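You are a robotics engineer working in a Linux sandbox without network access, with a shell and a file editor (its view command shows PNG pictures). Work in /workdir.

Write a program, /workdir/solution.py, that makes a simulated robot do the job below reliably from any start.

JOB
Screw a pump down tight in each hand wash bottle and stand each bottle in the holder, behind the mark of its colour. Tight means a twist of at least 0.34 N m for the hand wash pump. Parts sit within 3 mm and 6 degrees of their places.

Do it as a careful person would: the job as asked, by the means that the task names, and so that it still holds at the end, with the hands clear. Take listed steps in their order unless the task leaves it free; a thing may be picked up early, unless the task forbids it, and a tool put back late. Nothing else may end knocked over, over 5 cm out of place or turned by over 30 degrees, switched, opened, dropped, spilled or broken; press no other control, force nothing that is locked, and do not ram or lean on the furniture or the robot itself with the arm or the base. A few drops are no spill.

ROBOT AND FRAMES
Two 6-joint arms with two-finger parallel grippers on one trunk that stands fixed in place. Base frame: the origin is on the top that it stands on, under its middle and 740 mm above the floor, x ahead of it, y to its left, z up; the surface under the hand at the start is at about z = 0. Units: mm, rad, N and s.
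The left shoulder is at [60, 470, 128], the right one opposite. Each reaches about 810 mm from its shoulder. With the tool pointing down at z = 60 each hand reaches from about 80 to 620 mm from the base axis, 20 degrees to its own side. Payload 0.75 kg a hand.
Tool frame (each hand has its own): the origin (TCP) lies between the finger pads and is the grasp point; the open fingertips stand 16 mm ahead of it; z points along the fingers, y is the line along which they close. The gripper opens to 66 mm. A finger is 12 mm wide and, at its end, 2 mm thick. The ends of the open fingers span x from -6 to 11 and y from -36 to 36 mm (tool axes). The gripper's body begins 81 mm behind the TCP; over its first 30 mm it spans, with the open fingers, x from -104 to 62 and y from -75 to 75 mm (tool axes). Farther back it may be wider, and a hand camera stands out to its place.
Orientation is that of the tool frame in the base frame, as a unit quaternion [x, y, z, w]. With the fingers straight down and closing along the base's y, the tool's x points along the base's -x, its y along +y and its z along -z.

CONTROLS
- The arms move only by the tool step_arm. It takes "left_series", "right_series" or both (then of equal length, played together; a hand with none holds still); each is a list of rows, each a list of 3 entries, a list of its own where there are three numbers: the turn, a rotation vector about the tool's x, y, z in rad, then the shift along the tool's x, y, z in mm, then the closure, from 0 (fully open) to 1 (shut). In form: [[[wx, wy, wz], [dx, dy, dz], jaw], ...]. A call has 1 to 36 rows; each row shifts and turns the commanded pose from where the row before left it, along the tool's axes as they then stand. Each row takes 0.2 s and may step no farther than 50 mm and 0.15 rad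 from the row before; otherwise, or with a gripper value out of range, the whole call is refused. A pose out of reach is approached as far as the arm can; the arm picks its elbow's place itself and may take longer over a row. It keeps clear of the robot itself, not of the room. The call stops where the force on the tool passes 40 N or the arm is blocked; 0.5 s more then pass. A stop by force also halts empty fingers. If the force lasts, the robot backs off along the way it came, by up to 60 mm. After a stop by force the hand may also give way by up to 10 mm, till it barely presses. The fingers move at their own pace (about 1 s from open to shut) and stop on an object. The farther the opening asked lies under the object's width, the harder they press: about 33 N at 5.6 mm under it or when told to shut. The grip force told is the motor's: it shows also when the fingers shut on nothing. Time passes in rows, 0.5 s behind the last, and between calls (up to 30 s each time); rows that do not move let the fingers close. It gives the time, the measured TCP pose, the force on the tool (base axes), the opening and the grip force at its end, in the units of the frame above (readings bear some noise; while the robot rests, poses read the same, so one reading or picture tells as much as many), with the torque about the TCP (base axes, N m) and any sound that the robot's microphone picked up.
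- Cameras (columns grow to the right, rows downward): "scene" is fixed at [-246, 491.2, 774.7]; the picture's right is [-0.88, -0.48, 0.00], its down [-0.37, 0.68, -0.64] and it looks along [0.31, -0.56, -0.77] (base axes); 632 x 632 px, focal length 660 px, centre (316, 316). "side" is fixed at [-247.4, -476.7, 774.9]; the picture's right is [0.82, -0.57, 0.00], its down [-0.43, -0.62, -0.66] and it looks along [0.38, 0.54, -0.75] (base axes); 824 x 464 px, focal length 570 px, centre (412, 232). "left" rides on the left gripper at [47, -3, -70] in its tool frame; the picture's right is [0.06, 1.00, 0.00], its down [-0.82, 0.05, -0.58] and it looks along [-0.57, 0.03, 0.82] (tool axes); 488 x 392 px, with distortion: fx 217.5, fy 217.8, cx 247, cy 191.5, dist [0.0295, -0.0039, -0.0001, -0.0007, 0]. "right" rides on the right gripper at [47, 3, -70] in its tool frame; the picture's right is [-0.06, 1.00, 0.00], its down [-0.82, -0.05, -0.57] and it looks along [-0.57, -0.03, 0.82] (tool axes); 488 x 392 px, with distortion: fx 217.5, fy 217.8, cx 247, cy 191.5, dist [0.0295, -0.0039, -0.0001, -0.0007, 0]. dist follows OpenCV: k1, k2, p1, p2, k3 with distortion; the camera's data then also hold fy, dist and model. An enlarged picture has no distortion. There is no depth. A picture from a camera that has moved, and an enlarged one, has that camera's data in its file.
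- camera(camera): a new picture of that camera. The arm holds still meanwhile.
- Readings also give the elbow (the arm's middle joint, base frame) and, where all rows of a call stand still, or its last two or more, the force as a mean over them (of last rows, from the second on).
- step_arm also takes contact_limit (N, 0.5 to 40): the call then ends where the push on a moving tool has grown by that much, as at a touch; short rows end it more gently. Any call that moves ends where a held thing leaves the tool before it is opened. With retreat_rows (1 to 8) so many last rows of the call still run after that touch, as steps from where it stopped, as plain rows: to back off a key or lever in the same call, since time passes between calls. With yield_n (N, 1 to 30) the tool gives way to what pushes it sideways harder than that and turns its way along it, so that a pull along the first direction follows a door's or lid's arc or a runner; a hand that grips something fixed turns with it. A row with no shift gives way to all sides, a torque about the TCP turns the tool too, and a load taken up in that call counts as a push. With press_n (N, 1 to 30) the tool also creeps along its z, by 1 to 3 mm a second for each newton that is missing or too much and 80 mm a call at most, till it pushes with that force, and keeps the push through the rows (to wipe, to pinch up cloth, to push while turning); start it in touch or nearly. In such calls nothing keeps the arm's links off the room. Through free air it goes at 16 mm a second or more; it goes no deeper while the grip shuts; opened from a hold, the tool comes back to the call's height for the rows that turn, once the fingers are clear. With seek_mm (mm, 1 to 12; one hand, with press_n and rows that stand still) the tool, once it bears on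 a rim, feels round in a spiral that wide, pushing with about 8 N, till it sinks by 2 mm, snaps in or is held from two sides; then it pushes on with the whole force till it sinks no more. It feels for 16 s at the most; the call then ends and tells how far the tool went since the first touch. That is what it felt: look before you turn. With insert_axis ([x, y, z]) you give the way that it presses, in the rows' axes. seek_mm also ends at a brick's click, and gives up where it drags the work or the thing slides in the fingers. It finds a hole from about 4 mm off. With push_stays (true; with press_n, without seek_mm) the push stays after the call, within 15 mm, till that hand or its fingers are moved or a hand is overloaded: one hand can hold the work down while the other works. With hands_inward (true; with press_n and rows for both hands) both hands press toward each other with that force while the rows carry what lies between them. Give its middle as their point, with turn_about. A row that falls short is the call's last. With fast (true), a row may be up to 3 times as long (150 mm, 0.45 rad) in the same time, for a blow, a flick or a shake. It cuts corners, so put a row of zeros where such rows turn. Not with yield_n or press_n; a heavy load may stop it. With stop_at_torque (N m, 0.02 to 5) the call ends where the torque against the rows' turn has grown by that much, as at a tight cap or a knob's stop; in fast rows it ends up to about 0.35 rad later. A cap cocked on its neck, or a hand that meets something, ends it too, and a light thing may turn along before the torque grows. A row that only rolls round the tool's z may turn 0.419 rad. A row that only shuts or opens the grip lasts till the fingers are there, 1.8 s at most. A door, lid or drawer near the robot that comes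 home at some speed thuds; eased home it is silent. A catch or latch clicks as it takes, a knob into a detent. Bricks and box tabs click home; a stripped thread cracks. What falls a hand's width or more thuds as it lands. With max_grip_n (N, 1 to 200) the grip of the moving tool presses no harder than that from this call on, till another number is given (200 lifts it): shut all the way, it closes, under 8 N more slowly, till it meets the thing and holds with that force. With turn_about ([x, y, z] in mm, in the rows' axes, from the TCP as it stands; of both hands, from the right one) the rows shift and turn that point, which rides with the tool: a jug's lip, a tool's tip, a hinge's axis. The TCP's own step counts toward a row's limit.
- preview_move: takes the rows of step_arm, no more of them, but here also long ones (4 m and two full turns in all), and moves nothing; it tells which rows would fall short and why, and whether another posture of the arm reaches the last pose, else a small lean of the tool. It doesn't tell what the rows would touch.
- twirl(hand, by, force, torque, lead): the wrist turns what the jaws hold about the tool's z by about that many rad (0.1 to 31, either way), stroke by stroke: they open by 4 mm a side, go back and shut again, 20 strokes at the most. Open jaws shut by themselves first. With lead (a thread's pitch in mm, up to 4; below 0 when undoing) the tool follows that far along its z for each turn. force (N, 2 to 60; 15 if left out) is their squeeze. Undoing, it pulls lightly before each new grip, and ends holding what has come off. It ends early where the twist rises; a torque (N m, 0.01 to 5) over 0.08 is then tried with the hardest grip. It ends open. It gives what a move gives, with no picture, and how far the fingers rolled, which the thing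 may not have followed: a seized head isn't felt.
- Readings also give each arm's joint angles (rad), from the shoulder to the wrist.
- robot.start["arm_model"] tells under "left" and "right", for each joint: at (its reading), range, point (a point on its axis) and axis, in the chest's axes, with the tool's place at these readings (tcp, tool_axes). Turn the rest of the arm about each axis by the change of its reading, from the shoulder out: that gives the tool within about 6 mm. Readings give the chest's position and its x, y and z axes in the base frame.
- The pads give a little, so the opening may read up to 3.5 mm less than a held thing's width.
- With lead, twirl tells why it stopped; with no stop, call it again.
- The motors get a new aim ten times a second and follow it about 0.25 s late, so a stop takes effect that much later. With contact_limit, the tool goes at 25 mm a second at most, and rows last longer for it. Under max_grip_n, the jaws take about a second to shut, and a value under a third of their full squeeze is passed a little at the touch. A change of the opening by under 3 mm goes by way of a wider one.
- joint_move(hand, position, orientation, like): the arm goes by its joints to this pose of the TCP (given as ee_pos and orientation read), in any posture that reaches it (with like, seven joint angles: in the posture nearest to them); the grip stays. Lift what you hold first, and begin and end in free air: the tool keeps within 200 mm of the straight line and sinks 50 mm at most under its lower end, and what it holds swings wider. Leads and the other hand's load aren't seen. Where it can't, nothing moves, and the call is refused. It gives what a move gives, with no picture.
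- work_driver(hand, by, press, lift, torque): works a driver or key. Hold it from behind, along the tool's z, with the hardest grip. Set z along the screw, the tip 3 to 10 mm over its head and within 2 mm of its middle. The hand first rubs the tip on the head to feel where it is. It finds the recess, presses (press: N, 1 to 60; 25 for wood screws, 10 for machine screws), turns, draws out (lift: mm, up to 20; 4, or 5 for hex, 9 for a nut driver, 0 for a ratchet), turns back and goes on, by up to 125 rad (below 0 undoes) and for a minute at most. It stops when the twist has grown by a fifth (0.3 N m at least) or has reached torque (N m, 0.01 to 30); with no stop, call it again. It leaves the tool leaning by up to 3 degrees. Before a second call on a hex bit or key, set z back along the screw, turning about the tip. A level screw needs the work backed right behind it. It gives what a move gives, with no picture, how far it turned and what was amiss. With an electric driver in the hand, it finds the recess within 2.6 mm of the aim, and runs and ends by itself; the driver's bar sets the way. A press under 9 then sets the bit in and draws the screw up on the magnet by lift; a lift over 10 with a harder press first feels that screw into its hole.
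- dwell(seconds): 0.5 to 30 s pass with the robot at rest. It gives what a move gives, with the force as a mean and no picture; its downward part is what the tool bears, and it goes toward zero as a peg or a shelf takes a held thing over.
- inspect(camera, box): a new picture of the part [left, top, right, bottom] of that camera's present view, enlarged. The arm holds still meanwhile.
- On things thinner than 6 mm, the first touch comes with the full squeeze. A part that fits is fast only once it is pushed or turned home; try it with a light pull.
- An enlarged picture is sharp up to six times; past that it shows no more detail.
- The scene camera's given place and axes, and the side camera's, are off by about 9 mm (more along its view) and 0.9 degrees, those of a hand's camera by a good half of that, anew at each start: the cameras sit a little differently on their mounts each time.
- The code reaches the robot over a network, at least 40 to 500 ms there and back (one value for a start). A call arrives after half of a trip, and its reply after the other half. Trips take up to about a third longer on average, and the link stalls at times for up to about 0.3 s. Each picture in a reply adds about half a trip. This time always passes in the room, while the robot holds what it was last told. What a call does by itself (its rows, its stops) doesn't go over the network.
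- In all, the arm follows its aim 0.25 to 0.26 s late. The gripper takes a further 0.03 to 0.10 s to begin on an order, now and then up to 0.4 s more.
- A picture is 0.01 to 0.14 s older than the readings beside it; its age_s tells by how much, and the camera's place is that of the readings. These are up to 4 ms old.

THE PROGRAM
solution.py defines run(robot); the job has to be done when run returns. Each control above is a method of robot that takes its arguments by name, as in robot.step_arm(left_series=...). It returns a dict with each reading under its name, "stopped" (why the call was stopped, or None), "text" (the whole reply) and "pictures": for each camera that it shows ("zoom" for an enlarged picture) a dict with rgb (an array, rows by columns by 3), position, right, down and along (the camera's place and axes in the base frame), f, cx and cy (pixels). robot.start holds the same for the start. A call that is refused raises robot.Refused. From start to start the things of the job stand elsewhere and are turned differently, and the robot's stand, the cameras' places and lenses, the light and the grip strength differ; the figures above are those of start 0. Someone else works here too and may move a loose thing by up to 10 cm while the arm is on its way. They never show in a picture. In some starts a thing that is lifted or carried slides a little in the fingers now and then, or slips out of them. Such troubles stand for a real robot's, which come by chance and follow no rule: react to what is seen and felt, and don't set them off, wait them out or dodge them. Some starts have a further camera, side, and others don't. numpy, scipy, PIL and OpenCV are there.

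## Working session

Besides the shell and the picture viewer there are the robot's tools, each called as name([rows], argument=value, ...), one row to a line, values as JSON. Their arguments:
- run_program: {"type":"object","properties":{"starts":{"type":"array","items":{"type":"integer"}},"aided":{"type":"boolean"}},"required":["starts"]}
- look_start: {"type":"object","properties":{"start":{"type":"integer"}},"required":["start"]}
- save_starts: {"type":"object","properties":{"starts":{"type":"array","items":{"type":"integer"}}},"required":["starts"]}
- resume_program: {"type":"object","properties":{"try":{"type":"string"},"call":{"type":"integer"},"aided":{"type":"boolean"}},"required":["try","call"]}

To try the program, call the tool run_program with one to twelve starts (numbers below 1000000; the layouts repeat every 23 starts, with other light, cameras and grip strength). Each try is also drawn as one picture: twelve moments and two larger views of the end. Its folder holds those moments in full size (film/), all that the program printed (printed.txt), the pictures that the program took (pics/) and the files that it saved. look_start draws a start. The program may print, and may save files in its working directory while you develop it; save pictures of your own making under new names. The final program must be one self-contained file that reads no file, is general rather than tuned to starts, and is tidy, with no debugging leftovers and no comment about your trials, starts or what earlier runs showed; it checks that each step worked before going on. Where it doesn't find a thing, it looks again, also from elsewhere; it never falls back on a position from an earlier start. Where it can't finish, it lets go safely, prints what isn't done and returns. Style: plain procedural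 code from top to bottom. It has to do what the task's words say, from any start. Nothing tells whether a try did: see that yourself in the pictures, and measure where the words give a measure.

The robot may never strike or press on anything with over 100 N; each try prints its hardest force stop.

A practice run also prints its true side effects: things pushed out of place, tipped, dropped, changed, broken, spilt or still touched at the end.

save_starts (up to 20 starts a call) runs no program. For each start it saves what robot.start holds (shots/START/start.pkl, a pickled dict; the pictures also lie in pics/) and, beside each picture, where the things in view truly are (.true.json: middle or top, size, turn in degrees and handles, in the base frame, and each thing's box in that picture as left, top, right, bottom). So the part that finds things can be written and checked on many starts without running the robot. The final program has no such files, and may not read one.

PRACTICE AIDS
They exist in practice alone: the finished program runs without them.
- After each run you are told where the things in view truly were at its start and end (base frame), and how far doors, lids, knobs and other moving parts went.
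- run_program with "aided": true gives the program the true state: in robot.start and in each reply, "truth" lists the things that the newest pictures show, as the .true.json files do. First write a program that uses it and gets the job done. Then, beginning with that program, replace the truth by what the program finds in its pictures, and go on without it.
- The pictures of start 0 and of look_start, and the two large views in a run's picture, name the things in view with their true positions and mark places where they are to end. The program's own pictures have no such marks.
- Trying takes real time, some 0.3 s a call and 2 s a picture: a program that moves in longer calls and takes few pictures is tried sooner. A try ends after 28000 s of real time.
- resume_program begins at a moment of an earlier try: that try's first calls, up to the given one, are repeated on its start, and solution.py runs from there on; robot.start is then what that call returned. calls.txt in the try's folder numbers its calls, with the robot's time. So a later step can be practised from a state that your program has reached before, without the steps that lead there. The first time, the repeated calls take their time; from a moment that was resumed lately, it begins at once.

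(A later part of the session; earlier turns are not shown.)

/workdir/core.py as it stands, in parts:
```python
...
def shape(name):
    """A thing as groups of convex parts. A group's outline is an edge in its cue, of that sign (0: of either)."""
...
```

View /workdir/v/m231.png

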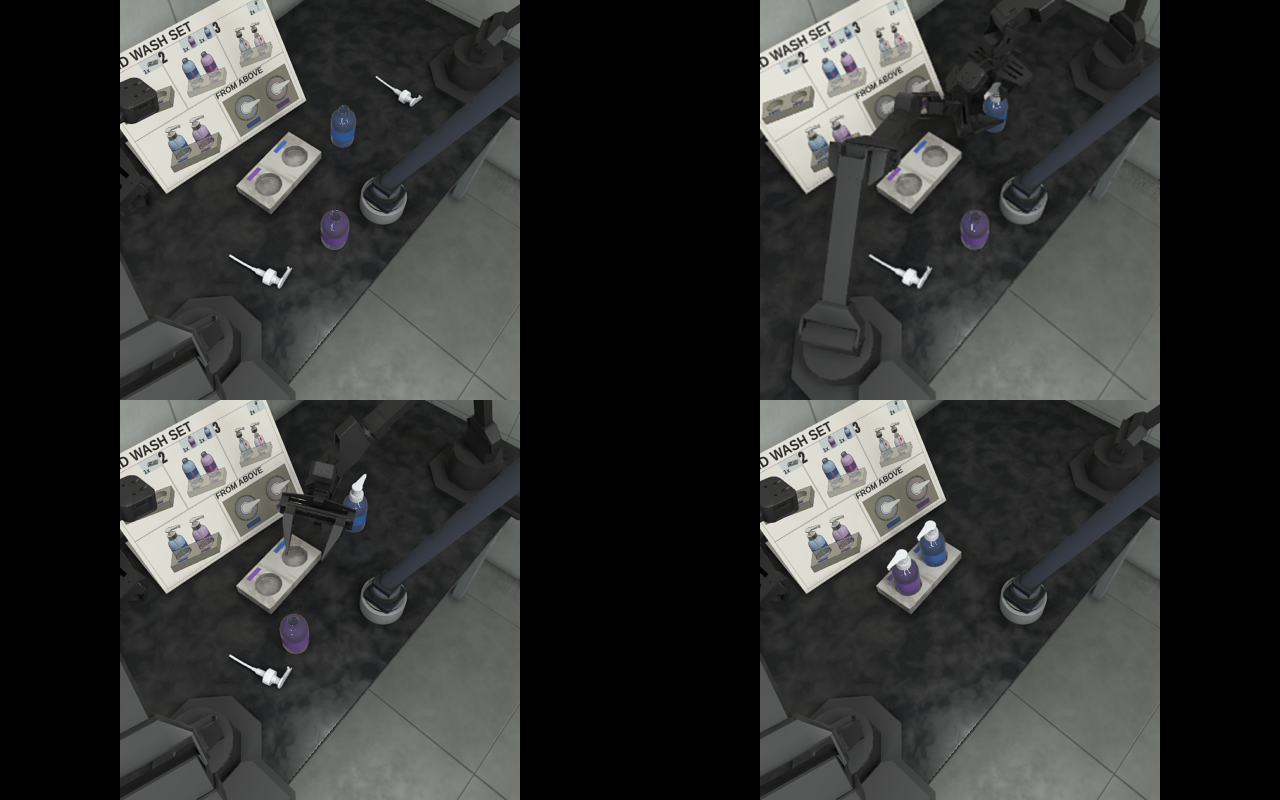

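```bash
cd /workdir && sed -n 420,900p solution.py
```

```text
    room = 250 * slack(hand, Q)
    reached = room > 0
    if reached.any():
        room[reached] = np.minimum(room[reached], clearance(hand, Q[reached], skip, opening, other))
    return room


def route(hand, ends, margin, skip=(), joints=np.asarray):
    """Legs of a path that keeps the margin, except near its two ends, as rows of joint angles.

    The ends are joint angles, or any other numbers that the function joints turns into such.
    Where no such path is found, it settles for a smaller margin.
    """
    for share, tries in ((1.0, 250), (0.75, 400), (0.5, 900)):
        legs = find_route(hand, np.array(ends), share * margin, skip, joints, tries)
        if legs:
            return legs
    raise Trouble(f"the {hand} arm finds no free way")


def find_route(hand, ends, margin, skip, joints, tries):
    """Grows random trees of free legs from both ends till they meet. Returns the way, shortened, or None."""
    random, size = S["random"], ends.shape[1]
    opening = 32.0 if S[hand]["load"] else width(hand)
    at_ends = clearance(hand, joints(ends), skip, opening) - 2

    def between(a, b):
        return np.linspace(a, b, int(np.abs(b - a).max() / 0.035) + 2)

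    def free(a, b):
        X = between(a, b)[::-1]
        Q, need = joints(X), np.minimum(margin, (at_ends + 50 * cdist(X, ends, "chebyshev")).min(1))
        return (slack(hand, Q).min() > -0.05 and np.abs(np.diff(Q, axis=0)).max() < 0.4 and
                all((clearance(hand, Q[k::4], skip, opening) >= need[k::4]).all() for k in range(min(4, len(Q)))))

    def nearest(tree, point):
        return min(tree, key=lambda way: np.abs((way[-1] - point) * [1, 1, 0.7, 0.5, 0.5, 0.3][:size]).sum())

    def shortened(way):
        if len(way) < 2:
            return way
        return way[:1] + shortened(way[next(k for k in range(len(way))[::-1] if k == 1 or free(way[0], way[k])):])

    trees, way = [[[end]] for end in ends], list(ends) if free(*ends) else None
    for k in range(0 if way else tries):
        aim = ends[0] + np.clip(random.uniform(-0.6, 1.6), 0, 1) * (ends[1] - ends[0])
        aim = aim + random.normal(0, random.uniform(0.15, 0.8), size)
        branch = nearest(trees[k % 2], aim)
        tip = branch[-1] + (aim - branch[-1]) * min(random.uniform(0.1, 0.6) / np.abs(aim - branch[-1]).max(), 1)
        if free(branch[-1], tip):
            trees[k % 2].append(branch + [tip])
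            other = nearest(trees[1 - k % 2], tip)
            if free(tip, other[-1]):
                way = (branch + [tip] + other[::-1])[::-1 if k % 2 else 1]
                break
    if not way:
        return None
    for _ in range(4):
        way = shortened([point for a, b in zip(way, way[1:]) for point in np.linspace(a, b, 4)[:3]] + way[-1:])[::-1]
    return [joints(between(a, b)) for a, b in zip(way, way[1:])]


def run_legs(hand, legs, speed):
    """Runs along the legs of a route, at speed mm a row."""
    stopped = follow(hand, np.vstack([paced(hand, leg, speed) for leg in legs] + [legs[-1][-1]]))
    if stopped:
        raise Trouble(f"the {hand} arm was stopped on its way: {stopped}")
    settle(hand, legs[-1][-1], 3.0)


def travel(hand, goal, speed=36, margin=22.0, skip=()):
    """Takes the arm through free air to a row of joint angles."""
    if slack(hand, goal)[0] < -0.04:
        raise Trouble(f"a pose is out of the {hand} arm's reach")
    if np.abs(angles(hand) - goal).max() > 0.02:
        run_legs(hand, route(hand, [angles(hand), goal], margin, skip), speed)


# ---------------------------------------------------------------- pictures

def given_eye(data):
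    return frame(data["position"], data["along"], data["right"])


def eye(camera):
    """Where a camera truly is now."""
    return tool(camera) @ S[camera]["mount"] if camera in HANDS else S["fixed"][camera]


def pixels(view, P):
    C = apply(inv(view["eye"]), P)
    xy = C[..., :2] / np.maximum(C[..., 2:], 1.0)
    if "dist" in view:
        r2 = np.minimum((xy ** 2).sum(-1, keepdims=True), 4)
        xy = xy * (1 + view["dist"][0] * r2 + view["dist"][1] * r2 ** 2)
    return xy * [view["f"], view.get("fy", view["f"])] + [view["cx"] - 0.5, view["cy"] - 0.5]


def blank_view(camera, at=None):
    """A view without a picture: the camera as it stands, or with its arm at those joint angles."""
    view = dict(S["lens"][camera], camera=camera, eye=eye(camera))
    mast = [(-160 * t, 0, 90 + 470 * t, 25) for t in np.arange(0, 1.3, 0.05)]
    blockers = [mast, [(0, 0, 30, 50), (0, 0, 70, 50)]]
    for hand in HANDS:
        q = angles(hand) if at is None or hand != camera else at
        P, radii = arm_balls(hand, q, width(hand), loaded=False)
        blockers.append(np.c_[P[0], radii + 1.5][:2 * len(FINGER) if hand == camera else None])
        elbow = chain(hand, q)[1][0]
        blockers.append([(*SHOULDER[hand] + t * (elbow - SHOULDER[hand]), 40) for t in (0, 0.12, 0.25, 0.37)])
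        blockers.append([(*SHOULDER[hand][:2], 40, 70)])
        if hand == camera:
            view.update(angles=q - S[hand]["offset"], eye=fk(hand, q) @ S[hand]["mount"])
    view["blockers"] = np.vstack(blockers)
    return view


def developed(view, data):
    """The view with a picture's lens data and with the cues that the things show in."""
    view = {key: view[key] for key in ("camera", "eye", "angles", "blockers") if key in view}
    view.update({key: data[key] for key in ("rgb", "f", "fy", "cx", "cy", "dist") if key in data})
    r, g, b = cv2.split(cv2.GaussianBlur(data["rgb"].astype(np.float32), (0, 0), 0.8))
    white = 1.7 * np.minimum(np.minimum(r, g), b) - 0.7 * np.maximum(np.maximum(r, g), b)
    view.update(light=(r + g + b) / 3, white=np.maximum(white, 0), blue=(g + b) / 2 - r, purple=(r + b) / 2 - g)
    return view


def picture(camera, points=None):
    """A new view; with points, enlarged to the part that holds them."""
    view = blank_view(camera)
    if points is not None:
        size = np.array(view["rgb"].shape[1::-1])
        uv = np.clip(pixels(view, points), 0, size)
        half = np.clip((uv.max(0) - uv.min(0)) / 2, size.min() / 12, size / 2)
        centre = np.clip((uv.max(0) + uv.min(0)) / 2, half, size - half)
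        box = np.r_[centre - half, centre + half].round().astype(int).tolist()
        return developed(view, S["robot"].inspect(camera=camera, box=box)["pictures"]["zoom"])
    return developed(view, S["robot"].camera(camera=camera)["pictures"][camera])


def visible(view, P, own=()):
    """Which points lie in the picture and are hidden by nothing but the things named in own."""
    uv, size = pixels(view, P), view["rgb"].shape[1::-1]
    seen = (uv > 3).all(1) & (uv < np.subtract(size, 4)).all(1)
    balls = np.vstack([view["blockers"]] + [placed(where(name), name) for name in S["things"]
                                            if kind(name) in BALLS and name not in own])
    origin = view["eye"][:3, 3]
    length = np.linalg.norm(P - origin, axis=1, keepdims=True)
    to_balls = balls[:, :3] - origin
    along = (P - origin) / length @ to_balls.T
    off2 = (to_balls ** 2).sum(1) - along ** 2
    seen &= ~((off2 < balls[:, 3] ** 2) & (along > 0) & (along < length + 2)).any(1)
    return seen & ((P - origin) @ view["eye"][:3, 2] > 10)


def sample(image, uv):
    uv = uv.astype(np.float32)
    return cv2.remap(image, uv[..., 0], uv[..., 1], cv2.INTER_LINEAR, borderMode=cv2.BORDER_REPLICATE)


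# ---------------------------------------------------------------- the things' shapes

# How far from an outline edges are sought, round by round.
REACHES = (16, 12, 9, 7, 5, 3, 2, 1.5, 1.2)


def rings(*profile):
    """Points on level circles, each given as (radius, z) or (radius, z, x, y)."""
    a = np.arange(40) * np.pi / 20
    return np.vstack([np.c_[x + r * np.cos(a), y + r * np.sin(a), np.full(40, z)]
                      for r, z, x, y in (np.r_[ring, 0, 0][:4] for ring in profile)])


def pipe(a, b, radius):
    axis = np.subtract(b, a)
    return apply(frame(a, axis, [0, 1, 0]), rings((radius, 0), (radius, np.linalg.norm(axis))))


def oblong(x, y, half_x, half_y, z):
    return np.array([[x + i * half_x, y + j * half_y, z] for i in (-1, 1) for j in (-1, 1)], float)


POCKETS = {"blue": np.array([-47.5, 5.85]), "purple": np.array([47.5, 5.85])}
POCKET_FLOOR, HOLDER_TOP = 7.0, 28.0
PUMP_COLLAR = [
    rings((16, -8.6), (16, 6.1), (14.8, 7.3)),
    rings((9.6, 7), (9.6, 10.5)),
    rings((7.7, 10), (7.7, 15.3)),
    rings((6.8, 15), (6.8, 24)),
]
PUMP_HEAD = [
    rings((6.8, 21.4), (12, 24.1), (12, 27.5), (11, 28.5)),
    np.array([[x, side * y, z] for x, y in ((2.4, 9.8), (39.5, 3.3), (42.8, 1.7))
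              for side in (-1, 1) for z in (26.1, 28.3)]),
    pipe([6, 0, 23.1], [38.7, 0, 23.1], 2.4),
    pipe([38.2, 0, 23.6], [41.1, 0, 18.8], 2.2),
]
PUMP_TOP = PUMP_COLLAR + PUMP_HEAD
PUMP_TUBE = [
    rings((6.2, -8), (6.2, -29), (3.3, -35.3)),
    rings((3.3, -33), (3.3, -40.4)),
    rings((2.3, -41), (2.3, -61, 0.6, 0)),
    rings((2.3, -61, 0.6, 0), (2.3, -81, 2, 0)),
    rings((2.3, -81, 2, 0), (2.3, -99.5, 4, 0)),
]
BOTTLE_PARTS = [
    rings((29.3, 30.1), (29.3, 63.4)),
    rings((28.1, 63.4), (28.1, 72), (26.4, 78), (25.5, 84), (22.3, 89), (15.5, 93), (13, 94.9)),
    rings((12.6, 96), (12.6, 111.4)),
]


def shape(name):
    """A thing as groups of convex parts. A group's outline is an edge in its cue, of that sign (0: of either)."""
    if name == "holder":
        groups = [([oblong(0, 0, 94.75, 49.8, 27.5)], "light", 1)]
        for colour, (x, y) in POCKETS.items():
            groups += [([oblong(x, -37, 19.9, 5.4, 28.0)], colour, 1), ([rings((30.4, 26.5, x, y))], "light", -1)]
        return groups
    if name == "leaflet":
        return [([np.r_[oblong(0, -97, 210, 0, 2), oblong(0, 63, 210, 0, 265)]], "white", 1)]
    if kind(name) == "neck":
        return [(BOTTLE_PARTS, name.split()[0], 1), ([rings((10.6, 111.4))], name.split()[0], -1)]
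    if name == "pump from above":
        return [(PUMP_COLLAR + PUMP_TUBE, "white", 0), ([rings((15.7, 6.6))], "white", 1), (PUMP_HEAD, "white", 1)]
    if kind(name) != "bottle":
        return [(PUMP_TOP if name == "pump top" else PUMP_TOP + PUMP_TUBE, "white", 1)]
    if name in S["collar"]:
        return [(BOTTLE_PARTS[:2], name.split()[0], 1), ([P + S["collar"][name] * UP for P in PUMP_TOP], "white", 1)]
    return [(BOTTLE_PARTS, name.split()[0], 1)]


def corners(name, T, margin):
    """Points round a thing, that far out from it."""
    P = apply(T, np.vstack([part for parts, _, _ in shape(name) for part in parts]))
    return np.vstack([P + margin * side * axis for axis in np.eye(3) for side in (-1, 1)])


def rim(view, T, P, spacing):
    """Points along a convex part's outline in a view, their normals, and the half-planes round it."""
    uv = pixels(view, apply(T, P))
    a = cv2.convexHull(uv.astype(np.float32), returnPoints=False).ravel()
    b = np.roll(a, -1)
    d, depth = uv[b] - uv[a], apply(inv(view["eye"]) @ T, P[a])[:, 2]
    along = np.r_[0, np.cumsum(np.linalg.norm(d, axis=1) * np.abs(depth) / view["f"] + 1e-6)]
    count = int(np.clip(along[-1] / spacing, 6, 120))
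    s = (np.arange(count) + 0.5) * along[-1] / count
    i = np.searchsorted(along, s) - 1
    out = np.c_[d[:, 1], -d[:, 0]] / (np.linalg.norm(d, axis=1, keepdims=True) + 1e-9)
    points = P[a[i]] + (P[b[i]] - P[a[i]]) * ((s - along[i]) / np.diff(along)[i])[:, None]
    return points, out[i], (out, (out * uv[a]).sum(1))


def outline(view, name, T, spacing=2.0):
    """Each group's outline in a view: points, outward normals, cue and sign. Later groups lie in front."""
    groups, hulls = [], []
    for parts, cue, sign in shape(name)[::-1]:
        points, normals, own = zip(*(rim(view, T, P, spacing) for P in parts))
        owner = len(hulls) + np.repeat(np.arange(len(parts)), [len(P) for P in points])
        points, normals, hulls = np.vstack(points), np.vstack(normals), hulls + list(own)
        beside = pixels(view, apply(T, points)) + 2 * normals
        keep = np.all([(owner == k) | ((beside @ out.T - limit).max(1) > 0)
                       for k, (out, limit) in enumerate(hulls)], 0)
        groups.append((points[keep], normals[keep], cue, sign))
    return groups


def outline_points(view, name, T, spacing=2.0):
    return apply(T, np.vstack([group[0] for group in outline(view, name, T, spacing)]))


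def edges(view, name, T, reach, own=()):
    """The edges within reach (mm) of a thing's outline: model points, normals, pixels, weights, scale."""
    found = []
    for X, n, cue, sign in outline(view, name, T):
        seen = visible(view, apply(T, X), (name, *own))
        if not seen.any():
            continue
        X, n = X[seen], n[seen]
        uv = pixels(view, apply(T, X))
        scale = view["f"] / apply(inv(view["eye"]) @ T, X)[:, 2]
        window = np.maximum(reach * scale, 2.0)
        stride, s = np.maximum(window / 10, 0.5), np.arange(-14, 15)
        profile = sample(view[cue], uv[:, None] + n[:, None] * np.outer(stride, s)[..., None])
        drop = cv2.filter2D(profile, -1, np.array([[1, 1.2, 0.8, 0, -0.8, -1.2, -1]]) / 3)[:, 3:-3]
        drop = sign * drop if sign else np.maximum(drop, -0.6 * drop)
        a, b, c, s = drop[:, :-2], drop[:, 1:-1], drop[:, 2:], s[4:-4]
        peaks = b * (b >= np.maximum(a, c)) * np.exp(-0.5 * np.outer(stride / window, s) ** 2)
        best = np.arange(len(X)), peaks.argmax(1)
        offset = (s[best[1]] + np.clip(0.5 * (a - c) / np.minimum(a - 2 * b + c, -1e-6), -1, 1)[best]) * stride
        least = 1.0 if cue in COLOURS else 2.0 if sign < 0 else 4.0
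        weight = np.clip(peaks[best] / least / 2 - 0.5, 0, 1)
        found.append(np.c_[X, n, uv + n * offset[:, None], weight, scale])
    return np.vstack(found) if found else np.zeros((0, 9))


def fit(view, name, start, spread, reaches, pivot=None, own=()):
    """Turns and shifts a thing in the pivot's frame, by about spread, till its outline lies on edges.

    Returns the pose, the share of the visible outline that was found, the number of points in
    view and the information matrix.
    """
    if pivot is None:
        pivot = pose(np.eye(3), start[:3, 3])

    def nudged(d):
        return pivot @ twist(d) @ inv(pivot) @ start

    def misses(d):
        return ((pixels(view, apply(nudged(d), E[:, :3])) - E[:, 5:7]) * E[:, 3:5]).sum(1)

    d = np.zeros(6)
    for reach in reaches:
        E = edges(view, name, nudged(d), reach, own)
        if len(E) < 12:
            return start, 0.0, len(E), None
        prior, scale = len(E) / 25 / np.maximum(spread, 1e-6) ** 2, E[:, 8]
        J = np.array([(misses(d + h) - misses(d)) / h.sum() for h in np.diag([1e-4] * 3 + [1e-2] * 3)]).T
        for _ in range(4):
            r = misses(d)
            w = E[:, 7] / (1 + (r / np.maximum(reach * scale / 3, 0.6)) ** 2) / np.maximum(scale / 2, 1) ** 2
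            A = J.T @ (J * w[:, None])
            d = d - np.linalg.solve(A + np.diag(prior), J.T @ (w * r) + prior * d)
    near = np.abs(misses(d)) < np.maximum(1.1 * scale, 1.0)
    return nudged(d), (near * E[:, 7]).mean(), len(E), A


def best_fit(view, name, start, spread, pivot=None, own=(), widths=(2, 5, 16)):
    """The best of fits that reach ever farther from the start. A farther one has to be plainly better."""
    best = None
    for widest in widths:
        reaches = [reach for reach in REACHES if reach <= widest]
        result = fit(view, name, start, np.multiply(spread, max(widest / 6, 1)), reaches, pivot, own)
        if best is None or result[1] > best[1] + 0.1:
            best = result
        if best[1] > 0.9:
            break
    return best


def held_fit(view, name, T, grip):
    """Fits a thing that was at T in the fingers of a tool at grip. It may have slid or swung between them."""
    model = "pump from above" if kind(name) == "pump" and T[2, 2] > 0.9 else name
    hinge = pose(grip[:3, :3], T[:3, 3]) if model != name else grip
    spread, fits = np.array([0.04, 0.1, 0.08, 2.5, 1, 3.5]), []
    swings = [(side * swing, 0, 5) for swing in (0.08, 0.16, 0.3, 0.5, 0.7) for side in (-1, 1)]
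    for swing, drop, widest in [(0, 0, 2), (0, 0, 5), (0, 0, 12), (0, 8, 5), (0, 16, 5), *swings]:
        start = moved(hinge @ twist([0, swing, 0, 0, 0, 0]) @ inv(hinge) @ T, -drop * UP)
        reaches = [reach for reach in REACHES if reach <= widest]
        fits.append(fit(view, model, start, spread * max(widest / 6, 1), reaches, grip, [name]))
    return max(fits, key=lambda found: (found[1] - 0.4) * found[2] * (1.15 if found is fits[0] else 1))


# ---------------------------------------------------------------- finding things

# For each kind of thing: the height of its plan view, the plan's cell, the step in yaw, how far
# (turns, then shifts) it may be from a rough find, and the share of its outline
# that has to show.
SEARCH = {
    "holder": (27.5, 4.0, 0.1, [0.02, 0.02, 0.1, 20, 20, 2], 0.6),
    "leaflet": (8.0, 4.0, 0.05, [0.02, 0.02, 0.1, 25, 25, 3], 0.7),
    "bottle": (60.0, 3.0, 7.0, [0.005, 0.005, 0, 20, 20, 0.7], 0.55),
    "pump": (15.0, 3.0, 0.1, [0.015, 0.015, 0.15, 10, 10, 1.5], 0.55),
}
TABLE = np.array([[-85.0, -560.0], [600.0, 560.0]])


def resting(name):
    """The poses in which a thing rests on the table, but for its place and yaw."""
    if kind(name) != "pump":
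        return [np.eye(4)]
    return [frame([0, 0, 15.8], [-1, 0, 0], [0, side * np.cos(0.32), -np.sin(0.32)]) for side in (-1, 1)]


def pocket(bottle):
    """The pose in which a bottle is to end: in its pocket, with the nozzle as the leaflet shows it."""
    return levelled(S["things"]["holder"]) @ flat(*POCKETS[bottle.split()[0]], 0, POCKET_FLOOR)


def at_rest(name, T):
    """The pose nearest to T in which a thing rests on the table, or a finished bottle in or on the holder."""
    if name in S["tight"] and "holder" in S["things"]:
        place = apply(inv(S["things"]["holder"]), T[:3, 3])[:2]
        if cdist([place], list(POCKETS.values())).min() < 20:
            return moved(levelled(T), POCKET_FLOOR * UP)
        if (np.abs(place) < HOLDER_HALF[:2]).all():
            return moved(levelled(T), HOLDER_TOP * UP)
    if kind(name) != "pump":
        return levelled(T)
    poses = [flat(T[0, 3], T[1, 3], bearing(-T[:3, 2])) @ rest for rest in resting(name)]
    return max(poses, key=lambda rest: rest[:3, 0] @ T[:3, 0])


def stencil(name, T, cell):
    """Weights that add up to a thing's contrast against its surroundings, as seen from above."""
    if name == "leaflet":
        parts = [oblong(0, -85, 210, 11, 0)]
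    else:
        parts = shape(name)[0][0]
    half = int(max(np.linalg.norm(apply(T, P)[:, :2], axis=1).max() for P in parts) / cell) + 8
    inside = np.zeros((2 * half + 1,) * 2, np.uint8)
    for P in parts:
        hull = cv2.convexHull((16 * (apply(T, P)[:, :2] / cell + half)).astype(np.int32))
        cv2.fillConvexPoly(inside, hull, 1, shift=4)
    away = cv2.distanceTransform(1 - inside, cv2.DIST_L2, 3)
    outside = (away > 1.2) & (away < 6)
    if name == "leaflet":
        x, y = (np.indices(inside.shape)[::-1] - half) * cell
        outside &= x * T[0, 1] + y * T[1, 1] < -78
    return (inside / inside.sum() - outside / outside.sum()).astype(np.float32)


def rough_finds(view, name, near, radius):
    """The poses, best first, at which a plan view of the table looks most like the thing."""
    level, cell, yaw_step = SEARCH[kind(name)][:3]
    rim = radius + (260 if name == "leaflet" else 130)
    low, high = np.maximum(TABLE[0], near - rim), np.minimum(TABLE[1], near + rim)
    x, y = np.meshgrid(*(np.arange(a, b, cell) for a, b in zip(low, high)))
    P = np.dstack([x, y, np.full(x.shape, level)])
    coarse = P[1::4, 1::4]
    seen = visible(view, coarse.reshape(-1, 3), list(S["things"])).reshape(coarse.shape[:2])
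    if name != "leaflet" and "leaflet" in S["things"]:
        seen &= ~behind_leaflet(view, coarse)
    seen = cv2.resize(seen.astype(np.uint8), x.shape[::-1], interpolation=cv2.INTER_NEAREST) > 0
    if seen.sum() < 100:
        return []
    uv, cue = pixels(view, P), shape(name)[0][1]
    plan, light = sample(view[cue], uv), sample(view["light"], uv)
    if cue in COLOURS:
        plan = plan / (light + 15)
        plan = (plan - np.median(plan[seen])) / 0.3
    else:
        plan = np.log((plan + 10) / (np.percentile(plan[seen], 30) + 10)) / (1.5 if cue == "white" else 1.1)
    plan = np.where(seen, np.clip(plan, 0, 1), 0.3).astype(np.float32)
    poses = [flat(0, 0, yaw) @ rest for rest in resting(name) for yaw in np.arange(0, 2 * np.pi, yaw_step)]
    if name == "leaflet":
        poses = [T for T in poses if T[0, 1] > 0.5]
    best, which = np.full(x.shape, -1.0), np.zeros(x.shape, int)
    for k, T in enumerate(poses):
        score = cv2.filter2D(plan, -1, stencil(name, T, cell), borderType=cv2.BORDER_REPLICATE)
        which[score > best] = k
        best = np.maximum(best, score)
    best[np.hypot(x - near[0], y - near[1]) > radius] = -1
    finds, least = [], max(0.2, 0.55 * best.max())
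    while len(finds) < 4 and best.max() > least:
        at = np.unravel_index(best.argmax(), best.shape)
        finds.append(moved(poses[which[at]], [x[at], y[at], 0]))
        best[np.hypot(x - x[at], y - y[at]) < 25] = -1
    if name == "holder":
        finds = [T @ flat(0, 0, yaw) for T in finds for yaw in (0, np.pi)]
    if name in S["tight"]:
        rays = [(view["eye"] - T)[:3, 3] - level * UP for T in finds]
        finds += [moved(T, HOLDER_TOP * ray / ray[2]) for T, ray in zip(finds, rays)]
    return finds


def behind_leaflet(view, P):
    """Which points the leaflet covers in a view."""
    face = apply(S["things"]["leaflet"], shape("leaflet")[0][0][0])
    hull = cv2.convexHull(pixels(view, face).astype(np.float32))[:, 0]
    sides, to = np.roll(hull, -1, 0) - hull, pixels(view, P)[..., None, :] - hull
    return (sides[:, 0] * to[..., 1] - sides[:, 1] * to[..., 0] > 0).all(-1)


def nozzle_found(view, T, height):
    """A bottle's pose, turned to where a view shows the bright nozzle of a pump that high, if plainly elsewhere."""
    poses, scores = [T @ flat(0, 0, turn) for turn in np.arange(-1, 62) * 0.1], []
    for turned in poses:
        P = apply(turned, [[x, 0, height + 27] for x in range(22, 42, 3)])
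        across = 10 * unit(np.cross(turned[:3, 0], P[0] - view["eye"][:3, 3]))
        on, *beside = sample(view["white"], pixels(view, np.array([P, P + across, P - across])))
        scores.append(np.mean(on - np.max(beside, 0)) + 0.5 * on.min())
    return T if max(scores[:3]) > 0.7 * max(scores) else poses[np.argmax(scores)]


def match(view, name, T, spread=None, share=None):
    """Fits a thing that should be about at T. Returns what fit does, or None if it is not there."""
    *_, usual, least = SEARCH[kind(name)]
    reaches = (7, 5, 3, 2, 1.5) if kind(name) == "pump" else (16, 11, 7, 4, 2.5, 1.5)
    spread = np.array(usual if spread is None else spread, float)
    result = fit(view, name, at_rest(name, T), spread, reaches)
    if name in S["collar"] and view["f"] > np.linalg.norm((view["eye"] - T)[:3, 3]):
```

```bash
cd /workdir && ls runs/038_start231/pics | grep png | awk -F_ '$1>=215 && $1<=282' | tr '\n' ' '; python3 -c "
import cv2,numpy as np,glob,os
fs=[f for f in sorted(glob.glob('runs/038_start231/pics/*.png')) if 226<=int(os.path.basename(f)[:3])<=277]
ims=[]
for f in fs:
    im=cv2.imread(f); s=min(320/im.shape[1],280/im.shape[0]); im=cv2.resize(im,None,fx=s,fy=s,interpolation=cv2.INTER_AREA)
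    o=np.zeros((280,320,3),np.uint8); o[:im.shape[0],:im.shape[1]]=im[:280,:320]; cv2.putText(o,os.path.basename(f),(3,14),0,.5,(0,255,255)); ims.append(o)
while len(ims)%5: ims.append(ims[0]*0)
cv2.imwrite('v/m231b.png',np.vstack([np.hstack(ims[i:i+5]) for i in range(0,len(ims),5)]))
"
```

```text
229_zoom.png 250_zoom.png 260_left.png 261_right.png 262_scene.png 263_zoom.png 265_zoom.png 270_zoom.png 272_zoom.png 278_zoom.png 
```

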